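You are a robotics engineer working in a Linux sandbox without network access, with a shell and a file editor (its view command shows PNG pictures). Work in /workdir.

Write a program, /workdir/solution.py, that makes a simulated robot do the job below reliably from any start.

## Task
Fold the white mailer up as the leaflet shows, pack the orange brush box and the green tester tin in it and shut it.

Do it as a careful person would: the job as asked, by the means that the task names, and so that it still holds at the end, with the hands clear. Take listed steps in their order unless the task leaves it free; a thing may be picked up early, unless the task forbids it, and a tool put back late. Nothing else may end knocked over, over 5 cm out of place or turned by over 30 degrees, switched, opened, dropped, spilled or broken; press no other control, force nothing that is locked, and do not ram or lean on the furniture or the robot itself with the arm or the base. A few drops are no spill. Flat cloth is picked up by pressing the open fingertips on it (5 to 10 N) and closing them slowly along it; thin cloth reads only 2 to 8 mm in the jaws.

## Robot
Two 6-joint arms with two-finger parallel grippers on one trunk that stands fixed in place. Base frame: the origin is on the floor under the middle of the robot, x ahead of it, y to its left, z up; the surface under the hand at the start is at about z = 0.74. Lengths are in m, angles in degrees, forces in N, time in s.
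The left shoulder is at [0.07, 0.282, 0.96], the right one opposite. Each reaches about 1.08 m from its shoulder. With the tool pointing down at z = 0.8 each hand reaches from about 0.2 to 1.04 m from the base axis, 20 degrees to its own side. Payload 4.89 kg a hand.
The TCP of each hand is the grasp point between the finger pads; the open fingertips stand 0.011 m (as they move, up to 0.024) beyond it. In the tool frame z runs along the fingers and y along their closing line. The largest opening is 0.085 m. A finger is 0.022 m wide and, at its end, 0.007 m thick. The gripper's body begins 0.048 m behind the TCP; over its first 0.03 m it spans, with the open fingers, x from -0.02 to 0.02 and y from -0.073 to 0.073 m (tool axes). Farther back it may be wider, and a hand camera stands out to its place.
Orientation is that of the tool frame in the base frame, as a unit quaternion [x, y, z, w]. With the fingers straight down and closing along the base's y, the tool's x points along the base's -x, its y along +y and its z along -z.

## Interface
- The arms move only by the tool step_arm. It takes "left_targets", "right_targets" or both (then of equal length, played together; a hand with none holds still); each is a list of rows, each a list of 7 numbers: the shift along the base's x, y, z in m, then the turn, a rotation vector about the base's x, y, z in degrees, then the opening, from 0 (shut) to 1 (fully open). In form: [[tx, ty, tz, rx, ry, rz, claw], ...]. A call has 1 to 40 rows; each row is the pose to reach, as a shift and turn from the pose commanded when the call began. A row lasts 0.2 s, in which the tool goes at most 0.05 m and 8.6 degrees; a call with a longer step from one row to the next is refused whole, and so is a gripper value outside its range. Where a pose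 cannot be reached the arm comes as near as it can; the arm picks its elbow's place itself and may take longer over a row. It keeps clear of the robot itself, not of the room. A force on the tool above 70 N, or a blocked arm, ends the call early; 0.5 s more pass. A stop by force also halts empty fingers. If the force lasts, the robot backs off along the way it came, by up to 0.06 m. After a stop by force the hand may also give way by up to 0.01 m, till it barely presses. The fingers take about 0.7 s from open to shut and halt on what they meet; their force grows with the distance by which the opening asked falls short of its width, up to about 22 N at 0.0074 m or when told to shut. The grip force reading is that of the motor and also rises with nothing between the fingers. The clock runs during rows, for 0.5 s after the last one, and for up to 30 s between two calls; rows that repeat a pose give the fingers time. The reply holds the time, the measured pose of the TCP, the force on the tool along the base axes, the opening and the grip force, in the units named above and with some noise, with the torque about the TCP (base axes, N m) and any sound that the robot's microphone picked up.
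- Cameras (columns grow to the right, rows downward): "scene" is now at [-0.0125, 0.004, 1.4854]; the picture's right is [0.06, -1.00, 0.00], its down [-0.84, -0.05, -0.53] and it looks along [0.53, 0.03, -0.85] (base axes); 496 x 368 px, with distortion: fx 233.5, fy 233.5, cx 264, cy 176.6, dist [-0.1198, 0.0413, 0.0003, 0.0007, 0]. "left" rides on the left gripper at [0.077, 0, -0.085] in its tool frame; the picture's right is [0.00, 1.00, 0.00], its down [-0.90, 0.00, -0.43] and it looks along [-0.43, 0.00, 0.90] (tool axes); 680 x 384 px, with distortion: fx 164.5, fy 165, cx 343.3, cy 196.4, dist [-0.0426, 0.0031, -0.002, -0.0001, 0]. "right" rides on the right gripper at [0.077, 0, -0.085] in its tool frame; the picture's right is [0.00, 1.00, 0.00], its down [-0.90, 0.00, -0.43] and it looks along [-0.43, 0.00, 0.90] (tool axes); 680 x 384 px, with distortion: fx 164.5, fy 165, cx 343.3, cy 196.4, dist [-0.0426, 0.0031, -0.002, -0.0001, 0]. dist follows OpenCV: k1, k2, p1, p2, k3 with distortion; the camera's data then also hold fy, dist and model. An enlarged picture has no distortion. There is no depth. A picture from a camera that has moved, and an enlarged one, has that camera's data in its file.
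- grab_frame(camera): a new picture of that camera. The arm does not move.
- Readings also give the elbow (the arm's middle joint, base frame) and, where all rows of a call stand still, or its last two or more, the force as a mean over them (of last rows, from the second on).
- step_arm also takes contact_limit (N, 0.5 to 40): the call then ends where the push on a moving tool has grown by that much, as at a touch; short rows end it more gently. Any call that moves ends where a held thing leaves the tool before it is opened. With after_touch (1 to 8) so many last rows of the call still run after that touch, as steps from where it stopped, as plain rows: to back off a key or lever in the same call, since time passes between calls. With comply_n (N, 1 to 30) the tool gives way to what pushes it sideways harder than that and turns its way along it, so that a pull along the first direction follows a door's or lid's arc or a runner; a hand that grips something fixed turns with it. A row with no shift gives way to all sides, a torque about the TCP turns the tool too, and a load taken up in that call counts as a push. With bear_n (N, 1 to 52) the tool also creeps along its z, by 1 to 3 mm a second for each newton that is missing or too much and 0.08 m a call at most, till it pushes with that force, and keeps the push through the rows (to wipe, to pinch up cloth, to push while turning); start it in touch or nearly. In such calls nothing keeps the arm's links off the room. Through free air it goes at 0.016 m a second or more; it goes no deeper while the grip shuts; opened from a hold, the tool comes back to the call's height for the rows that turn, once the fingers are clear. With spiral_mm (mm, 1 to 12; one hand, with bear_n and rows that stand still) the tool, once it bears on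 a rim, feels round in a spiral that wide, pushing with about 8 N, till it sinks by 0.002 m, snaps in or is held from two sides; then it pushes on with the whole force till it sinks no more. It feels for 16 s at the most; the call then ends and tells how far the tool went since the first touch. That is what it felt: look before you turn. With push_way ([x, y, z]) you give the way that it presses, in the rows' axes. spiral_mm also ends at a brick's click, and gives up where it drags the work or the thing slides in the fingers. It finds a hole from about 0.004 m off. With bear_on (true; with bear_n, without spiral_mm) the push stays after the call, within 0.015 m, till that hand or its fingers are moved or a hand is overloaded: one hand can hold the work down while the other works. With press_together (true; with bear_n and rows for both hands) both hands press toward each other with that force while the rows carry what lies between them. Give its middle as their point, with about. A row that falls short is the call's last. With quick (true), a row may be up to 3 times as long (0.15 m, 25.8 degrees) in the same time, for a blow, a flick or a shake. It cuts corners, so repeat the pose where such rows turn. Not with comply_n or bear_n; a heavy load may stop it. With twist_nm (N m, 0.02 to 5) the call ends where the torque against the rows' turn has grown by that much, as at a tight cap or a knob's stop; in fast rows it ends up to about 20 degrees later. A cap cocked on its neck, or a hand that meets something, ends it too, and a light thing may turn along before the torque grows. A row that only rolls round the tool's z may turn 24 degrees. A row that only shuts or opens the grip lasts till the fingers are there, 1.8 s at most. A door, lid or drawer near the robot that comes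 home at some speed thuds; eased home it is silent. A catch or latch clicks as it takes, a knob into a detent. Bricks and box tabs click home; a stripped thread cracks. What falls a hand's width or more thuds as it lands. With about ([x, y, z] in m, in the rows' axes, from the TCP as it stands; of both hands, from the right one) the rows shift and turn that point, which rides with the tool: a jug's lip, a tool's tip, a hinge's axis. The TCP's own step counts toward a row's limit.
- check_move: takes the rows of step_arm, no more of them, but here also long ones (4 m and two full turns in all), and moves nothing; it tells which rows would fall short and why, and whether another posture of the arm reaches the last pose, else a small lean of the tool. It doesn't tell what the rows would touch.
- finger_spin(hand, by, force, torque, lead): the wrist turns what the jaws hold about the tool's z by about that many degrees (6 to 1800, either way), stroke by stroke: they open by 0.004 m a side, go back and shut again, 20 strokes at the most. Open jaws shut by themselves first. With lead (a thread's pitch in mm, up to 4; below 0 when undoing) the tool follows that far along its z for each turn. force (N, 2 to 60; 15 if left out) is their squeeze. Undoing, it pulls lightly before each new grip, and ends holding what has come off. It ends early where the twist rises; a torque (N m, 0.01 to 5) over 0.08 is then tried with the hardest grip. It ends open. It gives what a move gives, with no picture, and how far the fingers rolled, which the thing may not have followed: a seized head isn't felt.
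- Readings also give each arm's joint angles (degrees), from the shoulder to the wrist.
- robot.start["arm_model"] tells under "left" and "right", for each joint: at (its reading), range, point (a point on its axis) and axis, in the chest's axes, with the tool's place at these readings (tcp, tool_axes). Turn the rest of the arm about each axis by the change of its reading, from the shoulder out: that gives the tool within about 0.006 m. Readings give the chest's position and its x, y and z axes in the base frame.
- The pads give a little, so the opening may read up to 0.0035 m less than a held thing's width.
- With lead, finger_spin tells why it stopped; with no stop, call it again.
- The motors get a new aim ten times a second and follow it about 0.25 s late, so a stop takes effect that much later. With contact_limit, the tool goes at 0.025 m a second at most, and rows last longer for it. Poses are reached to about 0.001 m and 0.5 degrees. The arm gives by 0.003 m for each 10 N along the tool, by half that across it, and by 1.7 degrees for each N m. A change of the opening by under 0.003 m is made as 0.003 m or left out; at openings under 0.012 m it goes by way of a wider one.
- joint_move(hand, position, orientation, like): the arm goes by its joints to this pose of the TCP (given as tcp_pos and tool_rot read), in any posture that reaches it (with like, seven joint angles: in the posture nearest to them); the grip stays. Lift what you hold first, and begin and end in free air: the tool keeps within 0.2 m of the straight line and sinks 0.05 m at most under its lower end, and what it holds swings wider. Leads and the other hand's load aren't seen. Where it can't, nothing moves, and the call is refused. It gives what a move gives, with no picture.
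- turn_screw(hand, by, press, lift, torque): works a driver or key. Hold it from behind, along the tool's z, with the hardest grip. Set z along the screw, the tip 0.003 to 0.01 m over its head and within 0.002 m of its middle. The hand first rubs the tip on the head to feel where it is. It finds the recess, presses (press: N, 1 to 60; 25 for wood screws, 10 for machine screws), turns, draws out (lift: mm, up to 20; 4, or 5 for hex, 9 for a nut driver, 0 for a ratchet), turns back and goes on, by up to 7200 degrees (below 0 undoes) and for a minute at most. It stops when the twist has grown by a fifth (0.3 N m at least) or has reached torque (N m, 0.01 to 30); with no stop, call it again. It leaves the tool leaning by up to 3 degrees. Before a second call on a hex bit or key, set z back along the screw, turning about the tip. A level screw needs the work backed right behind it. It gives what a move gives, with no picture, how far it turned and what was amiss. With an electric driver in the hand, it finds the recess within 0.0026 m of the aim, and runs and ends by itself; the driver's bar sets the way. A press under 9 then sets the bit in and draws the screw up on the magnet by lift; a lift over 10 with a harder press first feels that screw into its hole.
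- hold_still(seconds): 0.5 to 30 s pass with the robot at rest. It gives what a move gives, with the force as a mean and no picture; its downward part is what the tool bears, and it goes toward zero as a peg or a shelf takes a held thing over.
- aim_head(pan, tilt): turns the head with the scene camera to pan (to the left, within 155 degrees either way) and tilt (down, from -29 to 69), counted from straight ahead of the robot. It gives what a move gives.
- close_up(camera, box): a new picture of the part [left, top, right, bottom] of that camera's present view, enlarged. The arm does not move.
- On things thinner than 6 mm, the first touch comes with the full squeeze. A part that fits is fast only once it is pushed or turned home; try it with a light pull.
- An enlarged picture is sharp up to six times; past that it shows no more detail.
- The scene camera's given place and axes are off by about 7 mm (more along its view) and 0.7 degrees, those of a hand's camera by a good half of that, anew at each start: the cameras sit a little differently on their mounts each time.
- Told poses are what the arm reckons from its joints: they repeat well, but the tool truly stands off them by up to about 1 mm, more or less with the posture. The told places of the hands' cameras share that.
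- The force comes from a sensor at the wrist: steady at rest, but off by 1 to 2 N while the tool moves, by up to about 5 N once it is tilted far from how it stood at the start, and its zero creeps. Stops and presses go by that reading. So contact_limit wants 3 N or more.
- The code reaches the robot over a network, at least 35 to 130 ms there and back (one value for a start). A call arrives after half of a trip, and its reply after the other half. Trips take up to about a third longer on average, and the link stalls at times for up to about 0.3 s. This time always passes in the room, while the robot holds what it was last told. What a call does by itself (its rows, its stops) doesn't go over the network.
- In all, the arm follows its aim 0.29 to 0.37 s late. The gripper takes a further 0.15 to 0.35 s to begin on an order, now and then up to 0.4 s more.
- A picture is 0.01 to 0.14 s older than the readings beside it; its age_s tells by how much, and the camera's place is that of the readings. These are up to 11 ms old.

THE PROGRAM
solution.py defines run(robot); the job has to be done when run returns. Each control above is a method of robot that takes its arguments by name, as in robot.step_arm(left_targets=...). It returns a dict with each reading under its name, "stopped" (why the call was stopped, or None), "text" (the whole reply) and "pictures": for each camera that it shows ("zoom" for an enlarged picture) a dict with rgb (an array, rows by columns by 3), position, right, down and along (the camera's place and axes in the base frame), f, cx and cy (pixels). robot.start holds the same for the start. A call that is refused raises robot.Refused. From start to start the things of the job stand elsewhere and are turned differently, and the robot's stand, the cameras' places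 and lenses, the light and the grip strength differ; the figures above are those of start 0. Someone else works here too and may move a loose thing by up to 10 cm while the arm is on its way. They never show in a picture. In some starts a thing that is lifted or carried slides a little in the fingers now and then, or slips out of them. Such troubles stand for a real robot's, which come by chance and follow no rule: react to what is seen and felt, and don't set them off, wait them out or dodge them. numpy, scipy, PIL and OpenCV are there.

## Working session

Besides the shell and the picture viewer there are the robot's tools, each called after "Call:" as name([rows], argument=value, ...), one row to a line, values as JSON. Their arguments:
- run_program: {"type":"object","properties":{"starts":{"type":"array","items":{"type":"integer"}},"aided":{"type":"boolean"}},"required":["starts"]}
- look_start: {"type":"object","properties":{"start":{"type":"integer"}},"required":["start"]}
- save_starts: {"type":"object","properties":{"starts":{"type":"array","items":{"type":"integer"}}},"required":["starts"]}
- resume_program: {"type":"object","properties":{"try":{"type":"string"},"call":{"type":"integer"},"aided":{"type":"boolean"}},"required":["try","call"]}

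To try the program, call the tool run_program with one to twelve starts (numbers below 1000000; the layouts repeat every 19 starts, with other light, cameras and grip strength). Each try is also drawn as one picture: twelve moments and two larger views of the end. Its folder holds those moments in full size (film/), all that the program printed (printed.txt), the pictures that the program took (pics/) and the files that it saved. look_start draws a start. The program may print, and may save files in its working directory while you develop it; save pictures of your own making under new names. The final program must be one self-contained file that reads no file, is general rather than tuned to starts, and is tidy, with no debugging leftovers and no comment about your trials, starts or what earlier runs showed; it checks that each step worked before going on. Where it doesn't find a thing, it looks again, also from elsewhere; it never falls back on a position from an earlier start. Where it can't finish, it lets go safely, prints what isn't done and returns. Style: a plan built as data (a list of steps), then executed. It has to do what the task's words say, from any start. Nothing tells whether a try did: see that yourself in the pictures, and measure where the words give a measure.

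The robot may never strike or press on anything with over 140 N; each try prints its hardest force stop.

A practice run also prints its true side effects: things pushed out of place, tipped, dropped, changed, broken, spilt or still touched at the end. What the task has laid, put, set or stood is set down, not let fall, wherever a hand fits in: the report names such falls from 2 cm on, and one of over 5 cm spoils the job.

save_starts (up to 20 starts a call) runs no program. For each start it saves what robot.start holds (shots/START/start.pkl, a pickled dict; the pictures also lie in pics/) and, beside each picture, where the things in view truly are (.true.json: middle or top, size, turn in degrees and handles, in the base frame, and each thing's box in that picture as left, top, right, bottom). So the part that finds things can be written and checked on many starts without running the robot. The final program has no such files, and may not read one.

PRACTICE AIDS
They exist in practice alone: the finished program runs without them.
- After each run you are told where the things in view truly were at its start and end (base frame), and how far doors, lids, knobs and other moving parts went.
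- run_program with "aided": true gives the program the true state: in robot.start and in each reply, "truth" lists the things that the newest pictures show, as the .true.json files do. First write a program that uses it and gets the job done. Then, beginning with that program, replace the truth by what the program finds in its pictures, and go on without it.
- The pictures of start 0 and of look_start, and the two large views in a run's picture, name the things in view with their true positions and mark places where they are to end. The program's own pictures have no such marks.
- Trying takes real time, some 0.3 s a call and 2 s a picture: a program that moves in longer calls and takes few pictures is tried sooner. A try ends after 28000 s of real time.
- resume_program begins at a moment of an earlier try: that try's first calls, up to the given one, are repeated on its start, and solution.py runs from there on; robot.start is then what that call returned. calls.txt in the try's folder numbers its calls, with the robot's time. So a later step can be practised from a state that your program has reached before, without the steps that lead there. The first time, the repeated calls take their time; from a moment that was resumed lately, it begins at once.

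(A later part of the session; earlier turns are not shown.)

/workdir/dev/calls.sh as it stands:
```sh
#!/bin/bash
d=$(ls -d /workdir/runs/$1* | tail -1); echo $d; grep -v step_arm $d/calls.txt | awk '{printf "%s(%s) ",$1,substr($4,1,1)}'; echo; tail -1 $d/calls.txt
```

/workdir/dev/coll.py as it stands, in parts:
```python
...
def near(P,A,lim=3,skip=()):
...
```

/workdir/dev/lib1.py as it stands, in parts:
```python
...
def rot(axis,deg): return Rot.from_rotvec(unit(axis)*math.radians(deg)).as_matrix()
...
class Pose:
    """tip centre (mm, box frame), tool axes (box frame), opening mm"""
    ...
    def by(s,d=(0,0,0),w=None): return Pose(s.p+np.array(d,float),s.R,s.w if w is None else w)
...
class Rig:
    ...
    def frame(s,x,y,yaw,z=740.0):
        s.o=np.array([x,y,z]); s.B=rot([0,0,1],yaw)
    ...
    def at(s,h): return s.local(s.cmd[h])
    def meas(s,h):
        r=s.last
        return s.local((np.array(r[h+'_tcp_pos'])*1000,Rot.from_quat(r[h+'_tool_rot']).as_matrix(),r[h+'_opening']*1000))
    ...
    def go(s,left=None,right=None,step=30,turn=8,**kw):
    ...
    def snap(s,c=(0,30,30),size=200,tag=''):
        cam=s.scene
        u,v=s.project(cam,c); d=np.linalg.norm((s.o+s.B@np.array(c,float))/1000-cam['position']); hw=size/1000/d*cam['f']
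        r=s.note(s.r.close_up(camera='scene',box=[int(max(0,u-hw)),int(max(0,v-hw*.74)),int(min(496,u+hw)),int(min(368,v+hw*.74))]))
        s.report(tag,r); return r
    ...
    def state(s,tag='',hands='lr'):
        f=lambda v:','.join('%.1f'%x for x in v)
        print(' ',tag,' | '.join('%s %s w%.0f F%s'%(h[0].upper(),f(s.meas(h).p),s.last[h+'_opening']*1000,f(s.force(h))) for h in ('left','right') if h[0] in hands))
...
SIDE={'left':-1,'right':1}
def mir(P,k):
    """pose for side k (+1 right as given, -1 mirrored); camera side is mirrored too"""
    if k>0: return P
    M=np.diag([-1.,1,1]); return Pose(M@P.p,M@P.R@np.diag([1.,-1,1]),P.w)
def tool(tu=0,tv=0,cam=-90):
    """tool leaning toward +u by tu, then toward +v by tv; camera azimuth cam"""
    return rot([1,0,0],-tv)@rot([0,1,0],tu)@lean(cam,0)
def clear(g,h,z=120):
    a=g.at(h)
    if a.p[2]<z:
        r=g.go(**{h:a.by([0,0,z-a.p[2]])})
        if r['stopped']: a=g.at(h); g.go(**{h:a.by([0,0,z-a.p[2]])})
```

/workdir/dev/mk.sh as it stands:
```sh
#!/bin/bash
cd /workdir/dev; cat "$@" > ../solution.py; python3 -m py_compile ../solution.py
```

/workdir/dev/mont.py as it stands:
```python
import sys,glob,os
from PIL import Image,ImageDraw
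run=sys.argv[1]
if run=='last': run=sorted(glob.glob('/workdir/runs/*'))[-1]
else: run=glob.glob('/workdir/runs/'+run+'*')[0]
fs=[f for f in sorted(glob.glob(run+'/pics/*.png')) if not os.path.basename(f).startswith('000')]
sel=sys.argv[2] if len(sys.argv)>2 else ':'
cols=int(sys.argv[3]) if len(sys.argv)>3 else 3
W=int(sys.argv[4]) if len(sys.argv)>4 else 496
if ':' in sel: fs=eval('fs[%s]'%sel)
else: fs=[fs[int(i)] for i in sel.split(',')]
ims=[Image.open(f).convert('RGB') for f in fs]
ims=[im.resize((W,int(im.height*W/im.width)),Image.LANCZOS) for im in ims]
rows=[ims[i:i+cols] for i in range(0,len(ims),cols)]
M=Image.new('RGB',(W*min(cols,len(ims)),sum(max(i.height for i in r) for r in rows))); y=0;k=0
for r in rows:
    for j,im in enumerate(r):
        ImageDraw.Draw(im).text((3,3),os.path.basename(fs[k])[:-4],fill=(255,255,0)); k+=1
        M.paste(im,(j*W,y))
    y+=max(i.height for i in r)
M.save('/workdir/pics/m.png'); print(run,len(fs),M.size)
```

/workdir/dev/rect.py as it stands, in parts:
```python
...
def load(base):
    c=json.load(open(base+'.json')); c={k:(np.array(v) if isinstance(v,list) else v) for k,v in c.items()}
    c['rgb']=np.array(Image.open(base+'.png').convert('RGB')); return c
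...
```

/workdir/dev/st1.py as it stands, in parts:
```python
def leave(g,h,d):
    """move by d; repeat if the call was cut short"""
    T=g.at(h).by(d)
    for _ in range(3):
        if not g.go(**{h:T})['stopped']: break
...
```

Call:
resume_program(try="031_start1", call=166, aided=true)

```text
start 1: the program ran to its end; ended at 391 s after 20 calls; force stops 0; side effects: none; picture: runs/033_start1/film.png
truly, at the start (base frame, m): white mailer middle [0.422, 0.033, 0.741], turned -86.0 degrees; orange brush box middle [0.543, -0.263, 0.748], turned -52.0 degrees; white mailer inside top [0.426, 0.033, 0.742], turned -86.0 degrees; green tester tin middle [0.65, 0.277, 0.748], turned -140.0 degrees; grey outer cup middle [0.575, -0.385, 0.772], turned -90.0 degrees; mailer leaflet middle [0.825, -0.032, 0.873], turned -102.0 degrees; light switch rocker middle [0.986, 0.5, 1.193], turned to 7.0 degrees (shut -7.0, open 7.0); white cup liner middle [0.485, -0.38, 0.769], turned -90.0 degrees; white mailer right lid wing middle [0.59, -0.054, 0.741], turned to 0.0 degrees (shut 90.0, open 0.0); black cup collar middle [0.625, -0.48, 0.748], turned 90.0 degrees; white mailer right back ear middle [0.508, -0.069, 0.741], turned to 0.0 degrees (shut 90.0, open 0.0); white mailer right inner wall middle [0.433, -0.138, 0.741], turned to 0.0 degrees (shut 90.0, open 0.0); white mailer right wall top middle [0.431, -0.109, 0.741], turned to 0.0 degrees (shut 90.0, open 0.0); white mailer tuck flap middle [0.658, 0.048, 0.741], turned to -0.0 degrees (shut 90.0, open 0.0); spray gun leaflet middle [0.794, -0.59, 0.873], turned -90.0 degrees; white mailer right outer wall middle [0.429, -0.08, 0.741], turned to -0.0 degrees (shut 90.0, open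 0.0)
truly, at the end (base frame, m): white mailer middle [0.467, -0.003, 0.741], turned -90.0 degrees; orange brush box middle [0.543, -0.263, 0.748], turned -52.0 degrees; white mailer inside top [0.471, -0.003, 0.742], turned -90.0 degrees; green tester tin middle [0.65, 0.277, 0.748], turned -140.0 degrees; white mailer right lid wing middle [0.519, -0.1, 0.849], turned to 8.2 degrees (shut 90.0, open 0.0); white mailer right wall top middle [0.466, -0.087, 0.795], turned to 81.3 degrees (shut 90.0, open 0.0); white mailer right outer wall middle [0.466, -0.089, 0.768], turned to 89.5 degrees (shut 90.0, open 0.0); white mailer right inner wall middle [0.466, -0.084, 0.769], turned to 97.9 degrees (shut 90.0, open 0.0); white mailer right front ear middle [0.435, -0.086, 0.768], turned to 89.4 degrees (shut 90.0, open 0.0); white mailer right back ear middle [0.497, -0.086, 0.767], turned to 89.5 degrees (shut 90.0, open 0.0); white mailer left lid wing middle [0.522, 0.095, 0.849], turned to 0.1 degrees (shut 90.0, open 0.0); white mailer lid middle [0.522, -0.003, 0.847], turned to 1.5 degrees (shut 90.0, open 0.0); white mailer left wall top middle [0.467, 0.081, 0.795], turned to 85.3 degrees (shut 90.0, open 0.0); white mailer tuck flap middle [0.522, -0.003, 0.924], turned to 0.4 degrees (shut 90.0, open 0.0); white mailer front wall middle [0.411, -0.003, 0.768], turned to 86.3 degrees (shut 90.0, open 0.0); white mailer back wall middle [0.521, -0.003, 0.768], turned to 88.4 degrees (shut 90.0, open 0.0)
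truly, parts that move: light switch rocker turns from -7 (shut) to 7 (open) degrees: 7 at the start, 7 to 7 on the way, 7 at the end; white mailer right lid wing turns from 90 (shut) to 0 (open) degrees: 0 at the start, 0 to 8.2 on the way, 8.2 at the end; white mailer right back ear turns from 90 (shut) to 0 (open) degrees: 0 at the start, 0 to 90 on the way, 89.5 at the end; white mailer right inner wall turns from 90 (shut) to 0 (open) degrees: 0 at the start, 0 to 106.6 on the way, 97.9 at the end; white mailer right wall top turns from 90 (shut) to 0 (open) degrees: 0 at the start, 0 to 103.1 on the way, 81.3 at the end; white mailer tuck flap turns from 90 (shut) to 0 (open) degrees: -0 at the start, -0 to 0.6 on the way, 0.4 at the end; white mailer right outer wall turns from 90 (shut) to 0 (open) degrees: -0 at the start, -0 to 90.5 on the way, 89.5 at the end; white mailer left lid wing turns from 90 (shut) to 0 (open) degrees: 0.1 at the start, 0.1 to 0.5 on the way, 0.1 at the end
   L -54.3,80.8,127.6 w2 F-3.3,0.7,3.8 | R 105.3,0.4,75.7 w44 F2.3,-1.3,-2.5
[up] BOX 0,-0,7 yaw -90 tilt 6; Rinner 5; Rwall top 5; Router 86; Rfront ear 89; Rback ear 89; Rwing 8; Lwall top 85; Lback ear 89; Linner 94
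   L -54.4,53.6,130.4 w2 F-4.5,1.4,3.7 | R 105.3,0.2,75.6 w44 F2.4,-1.4,-2.6
[up] BOX 1,-1,1 yaw -90 tilt 0; Rinner 4; Rwall top 4; Rwing 8; Router 87; Rfront ear 89; Rback ear 89; Lwall top 85; Lback ear 90; Linner 94
   R 67.7,-0.3,50.2 w44 F2.0,0.1,-0.7
[90] BOX 1,-1,1 yaw -90 tilt 0; Rwall top 73; Rinner 12; Router 90; Rfront ear 90; Rback ear 90; Rwing 8; front 86; back 89; Lwall top 85
   R 76.0,-2.7,15.3 w22 F0.1,0.8,0.1
[160] BOX 0,-1,1 yaw -90 tilt 0; Rinner 55; Router 90; Rwall top 103; Rfront ear 90; Rback ear 90; front 86; Rwing 8; back 89; Lwall top 85
  pinch R 82.8,-2.6,14.6 w6 F-1.2,0.1,9.8
[pinch] BOX -1,-1,1 yaw -90 tilt 0; Rinner 107; Router 90; Rwall top 74; Rfront ear 90; Rback ear 90; lid 2; Rwing 8; front 86; back 88; Lwall top 85
[free] BOX 0,-1,1 yaw -90 tilt 0; Rwing 8; lid 2; Rwall top 81; Lwall top 85; Router 90; Rinner 98; Rfront ear 89; Lback ear 90; Rback ear 90; Linner 94
[dropped] BOX 1,-1,1 yaw -90 tilt 0; Rwing 8; Rwall top 81; Router 90; Rinner 98; Rfront ear 89; Rback ear 90; lid 2; Lwall top 85; front 86; back 88
```

```bash
cd /workdir/dev; python3 mont.py 033 -7: 3 496; ./calls.sh 033
```

```text
/workdir/runs/033_start1 7 (1488, 1107)
/workdir/runs/033_start1
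13(h) 14(c) 19(c) 20(g) 27(c) 31(c) 35(c) 37(c) 39(c) 43(c) 49(c) 51(c) 53(c) 54(h) 59(c) 60(g) 67(c) 71(h) 72(c) 76(h) 77(c) 79(c) 83(c) 90(h) 91(c) 95(h) 96(c) 98(c) 99(g) 102(c) 104(c) 106(c) 108(c) 110(h) 111(c) 113(c) 115(h) 116(c) 118(c) 119(g) 125(c) 127(c) 128(g) 135(c) 138(c) 139(g) 141(c) 143(c) 145(c) 147(c) 149(c) 152(c) 153(g) 157(c) 163(c) 166(c) 167(g) 170(c) 172(c) 174(c) 176(c) 178(c) 182(c) 186(c) 
186 390.9 s close_up
```

View /workdir/pics/m.png

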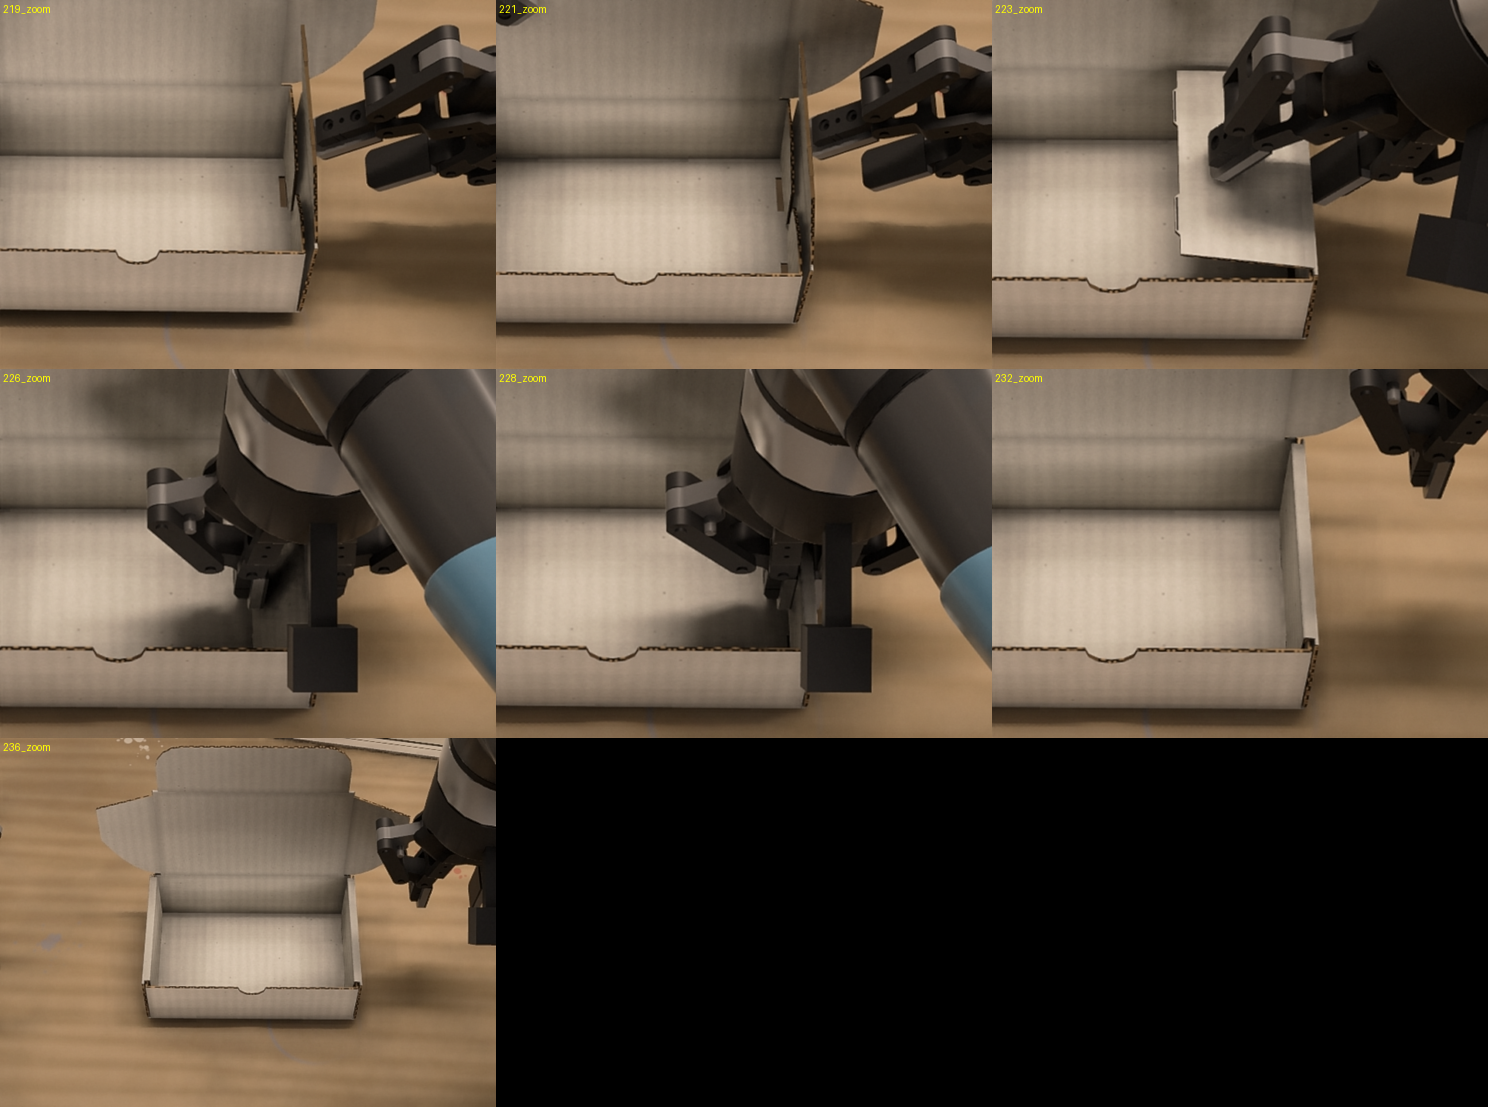

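```bash
cd /workdir/dev; python3 - <<'EOF'
import json
t=json.load(open('/workdir/shots/1/pics/000_scene.true.json')) if __import__('os').path.exists('/workdir/shots/1/pics/000_scene.true.json') else None
import glob; print(glob.glob('/workdir/shots/1/*'),glob.glob('/workdir/shots/1/*/*'))
EOF
cat > t1.py <<'EOF'
from coll import *
exec(open('st1.py').read()); exec(open('st2.py').read())
A=dict(front=86,back=88.4,lid=1.5,Rwing=8,Lwing=8)
for s in 'LR': A.update({s+'fear':90,s+'bear':90,s+'outer':90,s+'top':85,s+'inner':95})
for v in (-4,-7,-10,-13):
  for tv in (0,-3):
    for w in (34,40):
        print('brush',v,tv,w,near(Pose([0,v,8.5],tool(0,tv,0),w),A,4))
for v,tv in ((25,-20),(0,-20),(21,-15),(21,-20)):
    print('tin',v,tv,near(Pose([0,v,8],tool(0,tv,-90),62),A,6))
EOF
python3 t1.py
```

```text
['/workdir/shots/1/start.pkl', '/workdir/shots/1/pics'] ['/workdir/shots/1/pics/000_scene.png', '/workdir/shots/1/pics/000_left.json', '/workdir/shots/1/pics/000_left.png', '/workdir/shots/1/pics/000_scene.json', '/workdir/shots/1/pics/000_scene.true.json', '/workdir/shots/1/pics/000_right.true.json', '/workdir/shots/1/pics/000_right.png', '/workdir/shots/1/pics/000_left.true.json', '/workdir/shots/1/pics/000_right.json']
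brush -4 0 34 link-/lid -0.7
brush -4 0 40 link+/front 2.7 link-/lid -0.8
brush -4 -3 34 link+/front 2.3 link-/lid -0.5
brush -4 -3 40 link+/front -0.3 link-/lid -0.7
brush -7 0 34 link+/front 2.7 link-/lid -0.8
brush -7 0 40 link+/front 0.6 link-/lid -0.7
brush -7 -3 34 link+/front -0.2 link-/lid 1.9
brush -7 -3 40 link+/front -0.6 link-/lid 1.5
brush -10 0 34 link+/front 0.6 link-/lid -0.1
brush -10 0 40 link+/front -0.7 link-/lid -0.5
brush -10 -3 34 link+/front -0.6
brush -10 -3 40 link+/front -0.8
brush -13 0 34 link+/front -0.7 link-/lid 2.9
brush -13 0 40 link+/front -0.8 link-/lid 2.5
brush -13 -3 34 link+/front -0.7
brush -13 -3 40 link+/front -0.8
tin 25 -20 tip+/table 5 tip+/floor 3.3 tip-/table 5 tip-/floor 3.3
tin 0 -20 tip+/table 5 tip+/floor 3.3 tip-/table 5 tip-/floor 3.3
tin 21 -15 tip+/table 6 tip+/floor 4.1 tip-/table 6 tip-/floor 4.1
tin 21 -20 tip+/table 5 tip+/floor 3.3 tip-/table 5 tip-/floor 3.3
```

```bash
cd /workdir/dev; python3 - <<'EOF'
import json
t=json.load(open('/workdir/shots/1/pics/000_scene.true.json'))
for x in (t if isinstance(t,list) else t.get('things',t)):
    if any(w in x['name'] for w in ('brush','tin','inside','leaflet')) or x['name'] in ('white mailer','white mailer lid','white mailer tuck flap'): print(x)
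EOF
cat > st4.py <<'EOF'
def pick(g,h,name,cams,w,tv,z):
    t=g.truth[name]; c=g.B.T@(np.array(t['centre'])*1000-g.o); a=t['yaw']-math.degrees(math.atan2(g.B[1,0],g.B[0,0])) if 'brush' in name else 0
    a=(a+90)%180-90
    R=rot([0,0,1],a)@tool(0,tv,cams); P=Pose([c[0],c[1],z],R,w)
    clear(g,h,130); g.go(**{h:[P.by([0,0,130-z]),P.by([0,0,30])]}); g.go(**{h:P},step=8)
    return P
def pack(g):
    h='right'; P=pick(g,h,'orange brush box',0,60,0,6)
    g.go(**{h:[P.by(w=28)]*5}); g.state('grip','r'); g.cmd[h]=(*g.cmd[h][:2],28)
    z=g.meas(h).p[2]; print('z',z,g.at(h).p)
    P=g.at(h); Q=Pose([0,-11,P.p[2]+1.6],tool(0,0,0),28)
    g.go(**{h:[P.by([0,0,90]),Q.by([0,-30,90]),Q.by([0,0,70]),Q.by([0,0,14])]},step=20); g.snap((0,0,30),130,'above')
    g.go(**{h:Q.by([0,0,-2])},step=2,contact_limit=3); g.state('set','r'); g.snap((0,0,30),130,'set')
    P=g.at(h).by([0,0,0.5],w=40); g.go(**{h:[P]*4}); g.state('open','r')
    g.go(**{h:[P.by([0,0,60]),P.by([0,-30,90])]},step=10); g.snap((0,0,30),130,'left')
    R=tool(0,-20,-90); P=Pose([0,28,9],R,50)
    g.go(**{h:[Pose([0,-40,100],R,50),P.by([0,-10,60]),P]},step=15); g.snap((0,0,30),130,'behind')
    g.go(**{h:P.by([0,-27,0])},step=3); g.state('push','r'); g.snap((0,0,30),130,'pushed')
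    g.go(**{h:[P.by([0,-20,0]),P.by([0,-40,100]),P.by([220,-60,130])]})
    h='left'; P=pick(g,h,'green tester tin',-90,80,-15,8)
    g.go(**{h:[P.by(w=48)]*5}); g.state('grip','l')
    P=g.at(h); Q=Pose([0,21,P.p[2]+1.6],P.R,48)
    g.go(**{h:[P.by([0,0,90]),Q.by([-200,-40,90]),Q.by([0,-40,90]),Q.by([0,0,60]),Q.by([0,0,8])]},step=20); g.snap((0,0,30),130,'above')
    g.go(**{h:Q.by([0,0,-2])},step=2,contact_limit=3); g.state('set','l')
    P=g.at(h).by([0,0,0.5],w=66); g.go(**{h:[P]*4})
    g.go(**{h:[P.by([0,-5,50]),P.by([0,-40,100]),P.by([-220,-60,130])]},step=20); g.snap((0,0,30),130,'packed')
EOF
cat > e.py <<'EOF'
def run(robot):
    g=Rig(robot); g.frame(467,-3,-90)
    pack(g)
EOF
./mk.sh lib1.py st1.py st2.py st3.py st4.py e.py
```

```text
{'name': 'white mailer', 'centre': [0.422, 0.033, 0.741], 'size': [0.171, 0.107, 0.002], 'yaw': -86.0, 'tilt': 0, 'foot_top_z': [0.74, 0.742], 'box': [226, 188, 285, 222]}
{'name': 'orange brush box', 'centre': [0.543, -0.263, 0.748], 'size': [0.115, 0.034, 0.016], 'yaw': -52.0, 'tilt': 0, 'foot_top_z': [0.74, 0.756], 'box': [332, 158, 363, 185]}
{'name': 'white mailer inside', 'top': [0.426, 0.033, 0.742], 'size': [0.132, 0.081], 'yaw': -86.0}
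{'name': 'green tester tin', 'centre': [0.65, 0.277, 0.748], 'size': [0.054, 0.054, 0.017], 'yaw': -140.0, 'tilt': 0, 'foot_top_z': [0.74, 0.757], 'box': [177, 139, 194, 153]}
{'name': 'mailer leaflet', 'centre': [0.825, -0.032, 0.873], 'size': [0.42, 0.193, 0.265], 'yaw': -102.0, 'tilt': 0, 'foot_top_z': [0.74, 1.005], 'box': [214, 34, 347, 139]}
{'name': 'white mailer tuck flap', 'centre': [0.658, 0.048, 0.741], 'handles': [[0.674, 0.049, 0.741]], 'moves': 'turns', 'axis': [0.06, -1.0, 0.0], 'pivot': [0.634, 0.046, 0.741], 'now': -0.0, 'shut_open': [90.0, 0.0], 'box': [230, 139, 274, 151]}
{'name': 'spray gun leaflet', 'centre': [0.794, -0.59, 0.873], 'size': [0.42, 0.193, 0.265], 'yaw': -90.0, 'tilt': 0, 'foot_top_z': [0.74, 1.005], 'box': [360, 47, 481, 140]}
```

Call:
resume_program(try="033_start1", call=186, aided=true)

```text
start 1: the program ran to its end; ended at 446 s after 26 calls; force stops 1, the hardest at 73 N; side effects: none; picture: runs/034_start1/film.png
truly, at the start (base frame, m): white mailer middle [0.422, 0.033, 0.741], turned -86.0 degrees; orange brush box middle [0.543, -0.263, 0.748], turned -52.0 degrees; white mailer inside top [0.426, 0.033, 0.742], turned -86.0 degrees; green tester tin middle [0.65, 0.277, 0.748], turned -140.0 degrees; grey outer cup middle [0.575, -0.385, 0.772], turned -90.0 degrees; mailer leaflet middle [0.825, -0.032, 0.873], turned -102.0 degrees; light switch rocker middle [0.986, 0.5, 1.193], turned to 7.0 degrees (shut -7.0, open 7.0); white cup liner middle [0.485, -0.38, 0.769], turned -90.0 degrees; white mailer right lid wing middle [0.59, -0.054, 0.741], turned to 0.0 degrees (shut 90.0, open 0.0); black cup collar middle [0.625, -0.48, 0.748], turned 90.0 degrees; white mailer right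 back ear middle [0.508, -0.069, 0.741], turned to 0.0 degrees (shut 90.0, open 0.0); white mailer right inner wall middle [0.433, -0.138, 0.741], turned to 0.0 degrees (shut 90.0, open 0.0); white mailer right wall top middle [0.431, -0.109, 0.741], turned to 0.0 degrees (shut 90.0, open 0.0); white mailer tuck flap middle [0.658, 0.048, 0.741], turned to -0.0 degrees (shut 90.0, open 0.0); spray gun leaflet middle [0.794, -0.59, 0.873], turned -90.0 degrees; white mailer right outer wall middle [0.429, -0.08, 0.741], turned to -0.0 degrees (shut 90.0, open 0.0)
truly, at the end (base frame, m): white mailer middle [0.395, -0.065, 0.795], turned -63.0 degrees; orange brush box middle [0.376, -0.068, 0.748], turned -62.0 degrees; white mailer inside top [0.396, -0.064, 0.791], turned -63.0 degrees; green tester tin middle [0.487, -0.004, 0.751], turned -138.0 degrees; white mailer right front ear middle [0.455, -0.128, 0.824], turned to 89.5 degrees (shut 90.0, open 0.0); white mailer right outer wall middle [0.458, -0.129, 0.794], turned to 89.5 degrees (shut 90.0, open 0.0); white mailer right inner wall middle [0.456, -0.124, 0.794], turned to 90.9 degrees (shut 90.0, open 0.0); white mailer right back ear middle [0.455, -0.128, 0.764], turned to 89.5 degrees (shut 90.0, open 0.0); white mailer front wall middle [0.419, -0.053, 0.847], turned to 91.4 degrees (shut 90.0, open 0.0); white cup liner middle [0.485, -0.38, 0.769], turned -90.0 degrees; white mailer left wall top middle [0.405, 0.035, 0.794], turned to 85.5 degrees (shut 90.0, open 0.0); white mailer left front ear middle [0.379, 0.021, 0.824], turned to 89.5 degrees (shut 90.0, open 0.0); green strainer middle [0.395, -0.385, 0.751], turned -90.0 degrees; white mailer left lid wing middle [0.447, 0.071, 0.741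], turned to 0.3 degrees (shut 90.0, open 0.0); white mailer right lid wing middle [0.535, -0.103, 0.744], turned to 7.7 degrees (shut 90.0, open 0.0); white mailer left outer wall middle [0.38, 0.024, 0.794], turned to 89.5 degrees (shut 90.0, open 0.0)
truly, parts that move: light switch rocker turns from -7 (shut) to 7 (open) degrees: 7 at the start, 7 to 7 on the way, 7 at the end; white mailer right lid wing turns from 90 (shut) to 0 (open) degrees: 0 at the start, 0 to 8.2 on the way, 7.7 at the end; white mailer right back ear turns from 90 (shut) to 0 (open) degrees: 0 at the start, 0 to 91.2 on the way, 89.5 at the end; white mailer right inner wall turns from 90 (shut) to 0 (open) degrees: 0 at the start, 0 to 106.6 on the way, 90.9 at the end; white mailer right wall top turns from 90 (shut) to 0 (open) degrees: 0 at the start, 0 to 103.1 on the way, 88.3 at the end; white mailer tuck flap turns from 90 (shut) to 0 (open) degrees: -0 at the start, -0 to 0.6 on the way, 0.2 at the end; white mailer right outer wall turns from 90 (shut) to 0 (open) degrees: -0 at the start, -0 to 90.6 on the way, 89.5 at the end; white mailer left lid wing turns from 90 (shut) to 0 (open) degrees: 0.1 at the start, 0.1 to 0.5 on the way, 0.3 at the end
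  grip R 260.3,76.5,6.1 w34 F0.3,1.0,-0.1
z 6.072123928899487 [260.  76.   6.]
  ! heard: click, click
  OFF right 9.5
[above] BOX -133,-28,1 yaw -90 tilt 0; Rwall top 88; Router 90; Rback ear 90; Rinner 91; Rfront ear 90; Rwing 8; lid -2; Lwall top 85; back 88; Linner 94
  set R -0.8,-9.6,30.3 w33 F0.0,1.0,-0.3
[set] BOX -133,-28,1 yaw -90 tilt 0; Rwall top 88; Router 90; Rback ear 90; Rinner 91; Rfront ear 89; Rwing 8; lid -2; Lwall top 85; back 88; Linner 94
  open R -0.8,-9.6,31.4 w41 F0.4,0.6,-0.2
[left] BOX -134,-28,1 yaw -89 tilt 0; Rwing 8; Rwall top 88; lid -2; Lwall top 85; Router 90; Rinner 91; Rfront ear 89; Rback ear 90; Linner 94; Louter 90
  OFF right 25.6
[behind] BOX -134,-26,1 yaw -89 tilt 0; Rback ear 91; Rwall top 88; Rwing 8; Router 91; Rinner 91; Rfront ear 91; Lwall top 85; back 88; Linner 94
  STOPPED: stopped in row 6 (right hand): the force on the tool passed its limit at 73 N (the readings are from after the
  push R -4.8,25.1,37.2 w68 F0.7,0.3,-1.3
[pushed] BOX -136,-28,1 yaw -89 tilt 0; Rback ear 90; Rwall top 88; Rwing 8; Router 90; Rinner 91; Rfront ear 89; Lwall top 85; back 88; Linner 94
  grip L -280.0,182.8,9.0 w54 F1.2,0.8,-0.1
  OFF left 5.7
[above] BOX 62,-73,54 yaw -63 tilt 90; Lwall top 86; back 90; front 91; Linner 94; Louter 90; Lback ear 90; Rwall top 88; Lfront ear 90; Rwing 8
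  set L 0.9,20.0,24.2 w54 F1.0,1.9,2.9
[packed] BOX 62,-72,55 yaw -63 tilt 90; Rfront ear 90; Router 90; Rinner 91; Rwall top 88; Rback ear 90; front 91; Lwall top 86; Lfront ear 90; Rwing 8
```

```bash
cd /workdir; grep -l -i "click\|heard" runs/*/printed.txt; grep -i "click\|heard" runs/*/printed.txt | head; grep -c "heard" runs/02[6-9]*/solution.py runs/030*/solution.py; cat runs/028*/printed.txt runs/029*/printed.txt | cut -c1-200; cd dev; python3 mont.py 034 0,1,2,3 2 600
```

```text
runs/034_start1/printed.txt
runs/034_start1/printed.txt:  ! heard: click, click
runs/026_start1/solution.py:1
runs/027_start1/solution.py:1
runs/028_start1/solution.py:1
runs/029_start1/solution.py:1
runs/030_start1/solution.py:1
  lid R 54.9,54.0,129.4 w2 F1.6,-1.2,-2.1
[lid] BOX 2,-1,1 yaw -90 tilt 0; Linner 2; lid 2; Louter 43; Lback ear 85; Lfront ear 88; Rback ear 85; back 88; Rfront ear 87
   L -68.8,-0.8,50.5 w45 F-1.6,1.4,2.6
[90] BOX 2,-1,1 yaw -90 tilt 0; Lwall top 71; Linner 12; Louter 90; Lfront ear 90; Lback ear 90; lid 2; front 86; back 88; Rback ear 85
   L -72.3,-1.7,29.3 w34 F-0.4,1.4,2.2
[135] BOX 2,-1,1 yaw -90 tilt 0; Lwall top 101; Louter 89; Linner 31; Lfront ear 89; Lback ear 89; lid 2; front 86; back 88; Rback ear 85
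   L -77.7,-2.7,24.4 w19 F1.4,0.8,1.2
[160] BOX 1,-1,1 yaw -90 tilt 0; Lwall top 101; Louter 89; Linner 59; Lfront ear 89; Lback ear 89; lid 2; front 86; back 88; Rback ear 85
   L -79.5,-2.5,23.9 w16 F5.0,1.4,3.5
[170] BOX -0,-0,1 yaw -90 tilt 0; Lwall top 100; Linner 63; Louter 89; Lfront ear 89; Lback ear 89; lid 2; front 86; back 88; Rback ear 85
  pinch L -81.1,-2.2,24.9 w15 F8.4,1.7,5.5
[pinch] BOX -1,-1,1 yaw -91 tilt 0; Lwall top 99; Linner 65; Louter 89; Lfront ear 89; Lback ear 89; lid 2; front 86; back 88; Rback ear 85
  OFF left 6.1
  down L -81.3,-2.2,24.2 w15 F5.3,2.1,12.7
[down] BOX -1,-1,1 yaw -91 tilt 0; Lwall top 99; Linner 65; Louter 89; Lfront ear 89; Lback ear 89; lid 2; front 86; back 88; Rback ear 85
  OFF left 6.7
[open] BOX 1,-1,1 yaw -90 tilt 0; Louter 89; Linner 63; Lwall top 100; Lfront ear 89; Lback ear 89; lid 2; front 86; back 88; Rback ear 85
[free] BOX 2,-1,1 yaw -90 tilt 0; lid 2; Linner 36; Lwall top 58; Louter 50; Lfront ear 88; Lback ear 86; Rback ear 85; back 88; Rfront ear 87
[] BOX -1,-1,1 yaw -91 tilt 0; Lwall top 99; Linner 65; Louter 89; Lfront ear 89; Lback ear 89; lid 2; front 86; back 88; Rback ear 85
[] BOX 0,1,1 yaw -90 tilt 0; Lwall top 73; Linner 108; Louter 90; Lfront ear 90; Lback ear 90; Rback ear 84; Rfront ear 87; Rwing 8; back 82; lid -13; front 86
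{'white mailer left wall top': {'name': 'white mailer left wall top', 'centre': [0.469, 0.084, 0.796], 'moves': 'turns', 'axis': [1.0, 0.01, 0.0], 'pivot': [0.469, 0.086, 0.795], 'now': 72.8, 'shut_op
/workdir/runs/034_start1 4 (1200, 892)
```

View /workdir/pics/m.png

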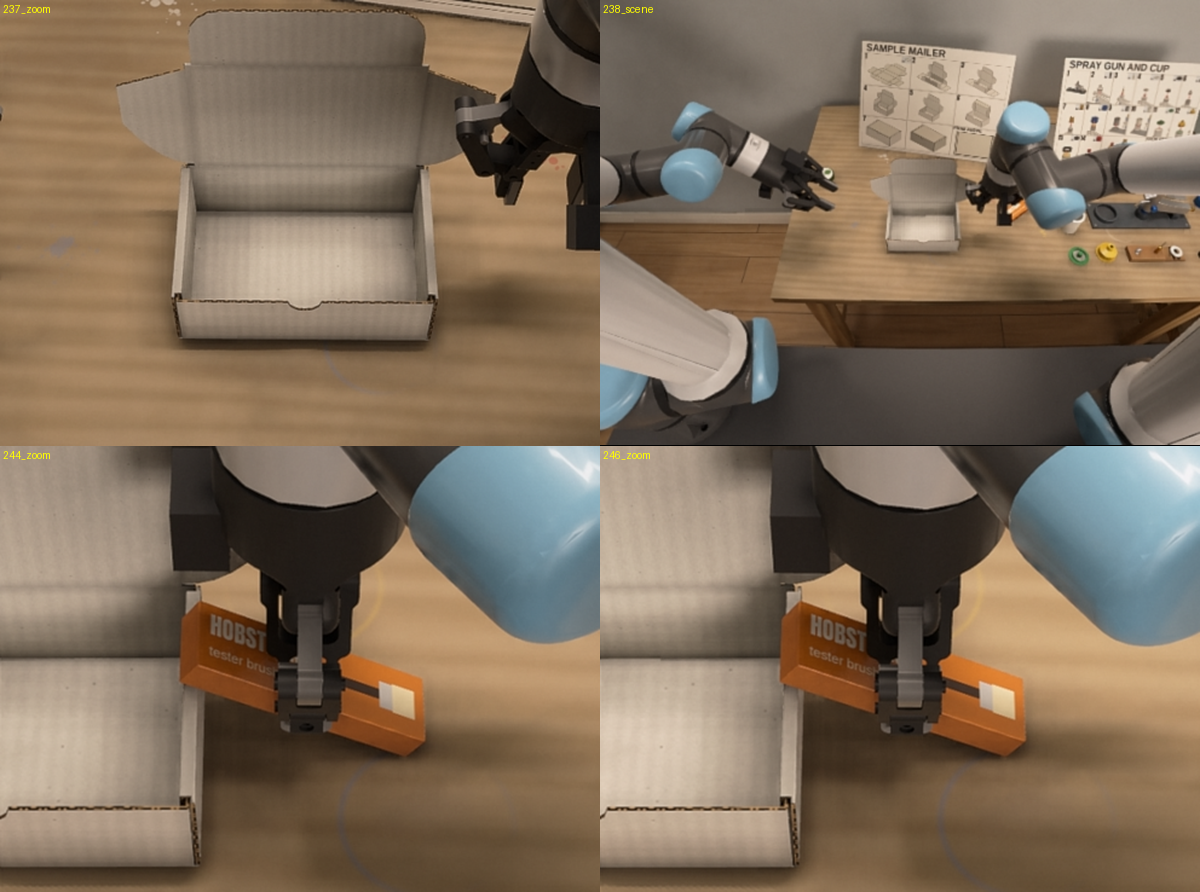

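```bash
cd /workdir/dev; cat >> st3.py <<'EOF'
def seat(g,h,forces=(5,10,15,20,30)):
    k=SIDE[h]; P=mir(Pose([83,-5,58.5],tool(0,-12,-90),0),k)
    g.go(**{h:[P.by([k*60,-30,60]),P.by([0,0,20]),P.by([0,0,2])]},step=20)
    for F in forces:
        g.go(**{h:[g.at(h)]*8},bear_n=F,push_way=[0,0,-1]); g.state('press %d'%F,h[0]); g.snap((k*60,0,40),110,'')
    leave(g,h,[0,0,30]); g.go(**{h:P.by([k*120,-40,70])}); g.snap((k*60,0,40),110,'free')
EOF
cat > e.py <<'EOF'
def run(robot):
    g=Rig(robot); g.frame(467,-3,-90)
    seat(g,'right'); seat(g,'left')
EOF
./mk.sh lib1.py st1.py st2.py st3.py st4.py e.py
```

```text
(no output)
```

Call:
resume_program(try="033_start1", call=186, aided=true)

```text
start 1: the program ran to its end; ended at 426 s after 29 calls; force stops 0; side effects: none; picture: runs/035_start1/film.png
truly, at the start (base frame, m): white mailer middle [0.422, 0.033, 0.741], turned -86.0 degrees; orange brush box middle [0.543, -0.263, 0.748], turned -52.0 degrees; white mailer inside top [0.426, 0.033, 0.742], turned -86.0 degrees; green tester tin middle [0.65, 0.277, 0.748], turned -140.0 degrees; grey outer cup middle [0.575, -0.385, 0.772], turned -90.0 degrees; mailer leaflet middle [0.825, -0.032, 0.873], turned -102.0 degrees; light switch rocker middle [0.986, 0.5, 1.193], turned to 7.0 degrees (shut -7.0, open 7.0); white cup liner middle [0.485, -0.38, 0.769], turned -90.0 degrees; white mailer right lid wing middle [0.59, -0.054, 0.741], turned to 0.0 degrees (shut 90.0, open 0.0); black cup collar middle [0.625, -0.48, 0.748], turned 90.0 degrees; white mailer right back ear middle [0.508, -0.069, 0.741], turned to 0.0 degrees (shut 90.0, open 0.0); white mailer right inner wall middle [0.433, -0.138, 0.741], turned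 to 0.0 degrees (shut 90.0, open 0.0); white mailer right wall top middle [0.431, -0.109, 0.741], turned to 0.0 degrees (shut 90.0, open 0.0); white mailer tuck flap middle [0.658, 0.048, 0.741], turned to -0.0 degrees (shut 90.0, open 0.0); spray gun leaflet middle [0.794, -0.59, 0.873], turned -90.0 degrees; white mailer right outer wall middle [0.429, -0.08, 0.741], turned to -0.0 degrees (shut 90.0, open 0.0)
truly, at the end (base frame, m): white mailer middle [0.467, -0.002, 0.741], turned -90.0 degrees; orange brush box middle [0.543, -0.263, 0.748], turned -52.0 degrees; white mailer inside top [0.471, -0.002, 0.742], turned -90.0 degrees; green tester tin middle [0.65, 0.277, 0.748], turned -140.0 degrees; white mailer right lid wing middle [0.517, -0.1, 0.849], turned to 8.3 degrees (shut 90.0, open 0.0); white mailer left lid wing middle [0.52, 0.095, 0.849], turned to 0.1 degrees (shut 90.0, open 0.0); white mailer left wall top middle [0.467, 0.081, 0.795], turned to 95.8 degrees (shut 90.0, open 0.0); white mailer right wall top middle [0.467, -0.086, 0.795], turned to 95.7 degrees (shut 90.0, open 0.0); white mailer left front ear middle [0.436, 0.081, 0.767], turned to 89.5 degrees (shut 90.0, open 0.0); white mailer right front ear middle [0.436, -0.086, 0.767], turned to 89.5 degrees (shut 90.0, open 0.0); white mailer left outer wall middle [0.467, 0.084, 0.768], turned to 89.6 degrees (shut 90.0, open 0.0); white mailer right outer wall middle [0.467, -0.088, 0.768], turned to 89.5 degrees (shut 90.0, open 0.0); white mailer left inner wall middle [0.467, 0.079, 0.768], turned to 84.6 degrees (shut 90.0, open 0.0); white mailer right inner wall middle [0.467, -0.084, 0.768], turned to 84.6 degrees (shut 90.0, open 0.0); white mailer left back ear middle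 [0.497, 0.081, 0.767], turned to 89.5 degrees (shut 90.0, open 0.0); white cup liner middle [0.485, -0.38, 0.769], turned -90.0 degrees
truly, parts that move: light switch rocker turns from -7 (shut) to 7 (open) degrees: 7 at the start, 7 to 7 on the way, 7 at the end; white mailer right lid wing turns from 90 (shut) to 0 (open) degrees: 0 at the start, 0 to 8.3 on the way, 8.3 at the end; white mailer right back ear turns from 90 (shut) to 0 (open) degrees: 0 at the start, 0 to 0 on the way, 0 at the end; white mailer right inner wall turns from 90 (shut) to 0 (open) degrees: 0 at the start, 0 to 97.9 on the way, 84.6 at the end; white mailer right wall top turns from 90 (shut) to 0 (open) degrees: 0 at the start, 0 to 95.8 on the way, 95.7 at the end; white mailer tuck flap turns from 90 (shut) to 0 (open) degrees: -0 at the start, -0 to 0.4 on the way, 0.4 at the end; white mailer right outer wall turns from 90 (shut) to 0 (open) degrees: -0 at the start, -0 to 90.5 on the way, 89.5 at the end; white mailer right front ear turns from 90 (shut) to 0 (open) degrees: 89.4 at the start, 89.4 to 90 on the way, 89.5 at the end
  ! heard: click, click
  press 5 R 82.8,-4.6,57.6 w0 F-0.5,-0.4,5.0
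[] BOX 0,0,1 yaw -90 tilt 0; Rwall top 88; Rinner 91; Router 90; Rfront ear 89; Rwing 8; lid 2; front 87; back 88; Lwall top 85; Linner 94
  press 10 R 82.5,-4.5,57.5 w0 F0.1,-1.2,10.1
[] BOX 0,0,1 yaw -90 tilt 0; Rwall top 89; Rinner 91; Router 90; Rfront ear 90; Rwing 8; lid 2; front 87; back 88; Lwall top 85; Linner 94
  press 15 R 82.4,-4.4,57.3 w0 F-0.0,-2.3,14.3
[] BOX 0,0,1 yaw -90 tilt 0; Rwall top 90; Rinner 91; Router 90; Rfront ear 90; Rwing 8; front 87; back 88; Lwall top 85; Linner 94
  press 20 R 82.1,-4.4,56.8 w0 F0.1,-3.0,19.5
[] BOX 0,0,1 yaw -90 tilt 0; Rwall top 93; Rinner 88; Router 90; Rfront ear 90; Rwing 8; front 87; back 88; Lwall top 85; Linner 94
  press 30 R 82.0,-4.3,56.5 w0 F1.7,-2.5,31.0
[] BOX 0,0,1 yaw -90 tilt 0; Rwall top 96; Router 90; Rinner 85; Rfront ear 90; Rwing 8; front 87; back 88; Lwall top 85; Linner 94
  OFF right 13.0
[free] BOX 0,0,1 yaw -90 tilt 0; Rwing 8; Rwall top 96; Lwall top 85; Rfront ear 89; Router 90; Rinner 85; Louter 90; Lfront ear 89; Linner 94; Lback ear 90
  ! heard: click, click
  press 5 L -82.8,-5.3,57.6 w0 F0.6,1.0,5.0
[] BOX 0,0,1 yaw -90 tilt 0; Lwall top 88; Linner 91; Louter 90; Lfront ear 90; Lback ear 90; front 89; back 89; Rwing 8; Rwall top 96
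  press 10 L -82.9,-5.2,57.4 w0 F1.1,-0.0,10.2
[] BOX 0,0,1 yaw -90 tilt 0; Lwall top 88; Linner 91; Louter 90; Lfront ear 90; Lback ear 90; front 89; back 89; Rwing 8; Rwall top 96
  press 15 L -82.4,-5.1,57.3 w0 F1.2,-1.1,15.0
[] BOX 0,0,1 yaw -90 tilt 0; Lwall top 88; Linner 91; Louter 90; Lfront ear 90; Lback ear 90; front 89; back 89; Rwing 8; Rwall top 96
  press 20 L -82.4,-5.0,57.1 w0 F1.1,-1.8,19.5
[] BOX 0,0,1 yaw -90 tilt 0; Lwall top 90; Linner 90; Louter 90; Lfront ear 90; Lback ear 90; front 89; back 89; Rwing 8; Rwall top 96
  press 30 L -81.9,-4.8,56.8 w0 F-0.1,-3.3,29.4
[] BOX 0,0,1 yaw -90 tilt 0; Lwall top 96; Louter 90; Linner 85; Lfront ear 90; Lback ear 90; front 89; back 89; Rwing 8; Rwall top 96
  OFF left 12.4
[free] BOX -1,0,1 yaw -90 tilt 0; Rwing 8; Lwall top 96; Rwall top 96; Lfront ear 90; Rfront ear 90; Louter 90; Router 90; Linner 85; Rinner 85; Lback ear 90
```

```bash
cd /workdir/dev; ./calls.sh 035 | tail -1; python3 - <<'EOF'
s=open('st4.py').read()
s=s.replace("[P.by([0,0,90]),Q.by([0,-30,90]),Q.by([0,0,70]),Q.by([0,0,14])]","[P.by([0,0,90]),Q.by([230,-40,90]),Q.by([0,-40,90]),Q.by([0,0,70]),Q.by([0,0,14])]")
s=s.replace("[P.by([0,0,90]),Q.by([-200,-40,90]),Q.by([0,-40,90])","[P.by([0,0,90]),Q.by([-230,-50,90]),Q.by([0,-50,90])")
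s=s.replace("clear(g,h,130); g.go(**{h:[P.by([0,0,130-z])","clear(g,h,130); g.go(**{h:[Pose([SIDE[h]*240,-40,130],g.at(h).R,w),P.by([0,0,130-z])")
open('st4.py','w').write(s)
EOF
cat > e.py <<'EOF'
def run(robot):
    g=Rig(robot); g.frame(467,-2,-90)
    pack(g)
EOF
./mk.sh lib1.py st1.py st2.py st3.py st4.py e.py
```

```text
215 426.4 s close_up
```

Call:
resume_program(try="035_start1", call=215, aided=true)

```text
start 1: the program ran to its end; ended at 499 s after 29 calls; force stops 0; side effects: none; picture: runs/036_start1/film.png
truly, at the start (base frame, m): white mailer middle [0.422, 0.033, 0.741], turned -86.0 degrees; orange brush box middle [0.543, -0.263, 0.748], turned -52.0 degrees; white mailer inside top [0.426, 0.033, 0.742], turned -86.0 degrees; green tester tin middle [0.65, 0.277, 0.748], turned -140.0 degrees; grey outer cup middle [0.575, -0.385, 0.772], turned -90.0 degrees; mailer leaflet middle [0.825, -0.032, 0.873], turned -102.0 degrees; light switch rocker middle [0.986, 0.5, 1.193], turned to 7.0 degrees (shut -7.0, open 7.0); white cup liner middle [0.485, -0.38, 0.769], turned -90.0 degrees; white mailer right lid wing middle [0.59, -0.054, 0.741], turned to 0.0 degrees (shut 90.0, open 0.0); black cup collar middle [0.625, -0.48, 0.748], turned 90.0 degrees; white mailer right back ear middle [0.508, -0.069, 0.741], turned to 0.0 degrees (shut 90.0, open 0.0); white mailer right inner wall middle [0.433, -0.138, 0.741], turned to 0.0 degrees (shut 90.0, open 0.0); white mailer right wall top middle [0.431, -0.109, 0.741], turned to 0.0 degrees (shut 90.0, open 0.0); white mailer tuck flap middle [0.658, 0.048, 0.741], turned to -0.0 degrees (shut 90.0, open 0.0); spray gun leaflet middle [0.794, -0.59, 0.873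], turned -90.0 degrees; white mailer right outer wall middle [0.429, -0.08, 0.741], turned to -0.0 degrees (shut 90.0, open 0.0)
truly, at the end (base frame, m): white mailer middle [0.445, -0.024, 0.741], turned -79.0 degrees; orange brush box middle [0.414, -0.029, 0.75], turned -79.0 degrees; white mailer inside top [0.449, -0.023, 0.742], turned -79.0 degrees; green tester tin middle [0.65, 0.277, 0.748], turned -131.0 degrees; white mailer right lid wing middle [0.512, -0.11, 0.849], turned to 8.3 degrees (shut 90.0, open 0.0); white mailer right wall top middle [0.461, -0.106, 0.795], turned to 95.6 degrees (shut 90.0, open 0.0); white mailer right front ear middle [0.431, -0.111, 0.767], turned to 89.5 degrees (shut 90.0, open 0.0); white mailer right outer wall middle [0.461, -0.108, 0.768], turned to 89.5 degrees (shut 90.0, open 0.0); white mailer right inner wall middle [0.461, -0.103, 0.768], turned to 84.5 degrees (shut 90.0, open 0.0); white cup liner middle [0.485, -0.38, 0.769], turned -90.0 degrees; white mailer tuck flap middle [0.494, -0.014, 0.924], turned to 0.5 degrees (shut 90.0, open 0.0); white mailer lid middle [0.496, -0.014, 0.847], turned to 1.3 degrees (shut 90.0, open 0.0); green strainer middle [0.395, -0.385, 0.751], turned -90.0 degrees; white mailer front wall middle [0.392, -0.034, 0.768], turned to 89.6 degrees (shut 90.0, open 0.0); white mailer left lid wing middle [0.477, 0.082, 0.849], turned to 0.7 degrees (shut 90.0, open 0.0); grey outer cup middle [0.573, -0.37, 0.772], turned -88.0 degrees
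truly, parts that move: light switch rocker turns from -7 (shut) to 7 (open) degrees: 7 at the start, 7 to 7 on the way, 7 at the end; white mailer right lid wing turns from 90 (shut) to 0 (open) degrees: 0 at the start, 0 to 8.3 on the way, 8.3 at the end; white mailer right back ear turns from 90 (shut) to 0 (open) degrees: 0 at the start, 0 to 0 on the way, 0 at the end; white mailer right inner wall turns from 90 (shut) to 0 (open) degrees: 0 at the start, 0 to 97.9 on the way, 84.5 at the end; white mailer right wall top turns from 90 (shut) to 0 (open) degrees: 0 at the start, 0 to 95.8 on the way, 95.6 at the end; white mailer tuck flap turns from 90 (shut) to 0 (open) degrees: -0 at the start, -0 to 0.5 on the way, 0.5 at the end; white mailer right outer wall turns from 90 (shut) to 0 (open) degrees: -0 at the start, -0 to 90.5 on the way, 89.5 at the end; white mailer right front ear turns from 90 (shut) to 0 (open) degrees: 89.4 at the start, 89.4 to 90 on the way, 89.5 at the end
  grip R 261.5,76.0,7.1 w34 F0.1,0.5,-0.6
z 7.072358220919568 [261.  76.   6.]
[above] BOX 1,-0,1 yaw -90 tilt 0; front 89; back 89; Linner 85; Rinner 85; Lwall top 96; Rwall top 96; Lfront ear 90; Louter 90; Rfront ear 90; Router 90; Lback ear 90
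  set R 0.0,-11.2,9.5 w34 F-0.2,0.6,0.4
[set] BOX 1,1,1 yaw -90 tilt 0; front 90; back 89; Linner 85; Rinner 85; Lfront ear 90; Louter 90; Rfront ear 90; Lwall top 96; Router 90; Rwall top 96; Lback ear 90
  open R 0.0,-11.2,9.6 w41 F0.2,-0.0,-0.3
[left] BOX 0,2,1 yaw -90 tilt 0; front 90; lid -2; Rwall top 96; Lwall top 96; Rfront ear 90; Lfront ear 90; Rinner 85; Linner 85; Router 90; Louter 90; back 89
[behind] BOX 0,2,1 yaw -90 tilt 0; back 89; front 90; Linner 85; Rinner 85; Lback ear 90; lid -2; Louter 90; Router 90; Lwall top 96; Rwall top 96; Lfront ear 90; Rfront ear 90
  push R 0.4,1.4,9.5 w50 F0.1,0.1,-0.4
[pushed] BOX 0,1,1 yaw -90 tilt 0; front 90; back 89; Linner 85; Rinner 85; Louter 90; Router 90; Lfront ear 90; Rfront ear 90; Lwall top 96; Rwall top 96; Lback ear 90; lid -2
  grip L -279.4,183.5,9.7 w54 F1.5,0.7,0.1
[above] BOX 0,1,1 yaw -90 tilt 0; Rwing 8; Rwall top 96; Rfront ear 90; Router 90; Rinner 85; Lback ear 90; Lwall top 96; Louter 90
  set L -97.0,63.3,40.3 w48 F1.6,1.4,0.1
[packed] BOX 22,-22,1 yaw -79 tilt 0; Rwing 8; Rwall top 96; Rfront ear 90; Router 90; Rinner 84; front 90
```

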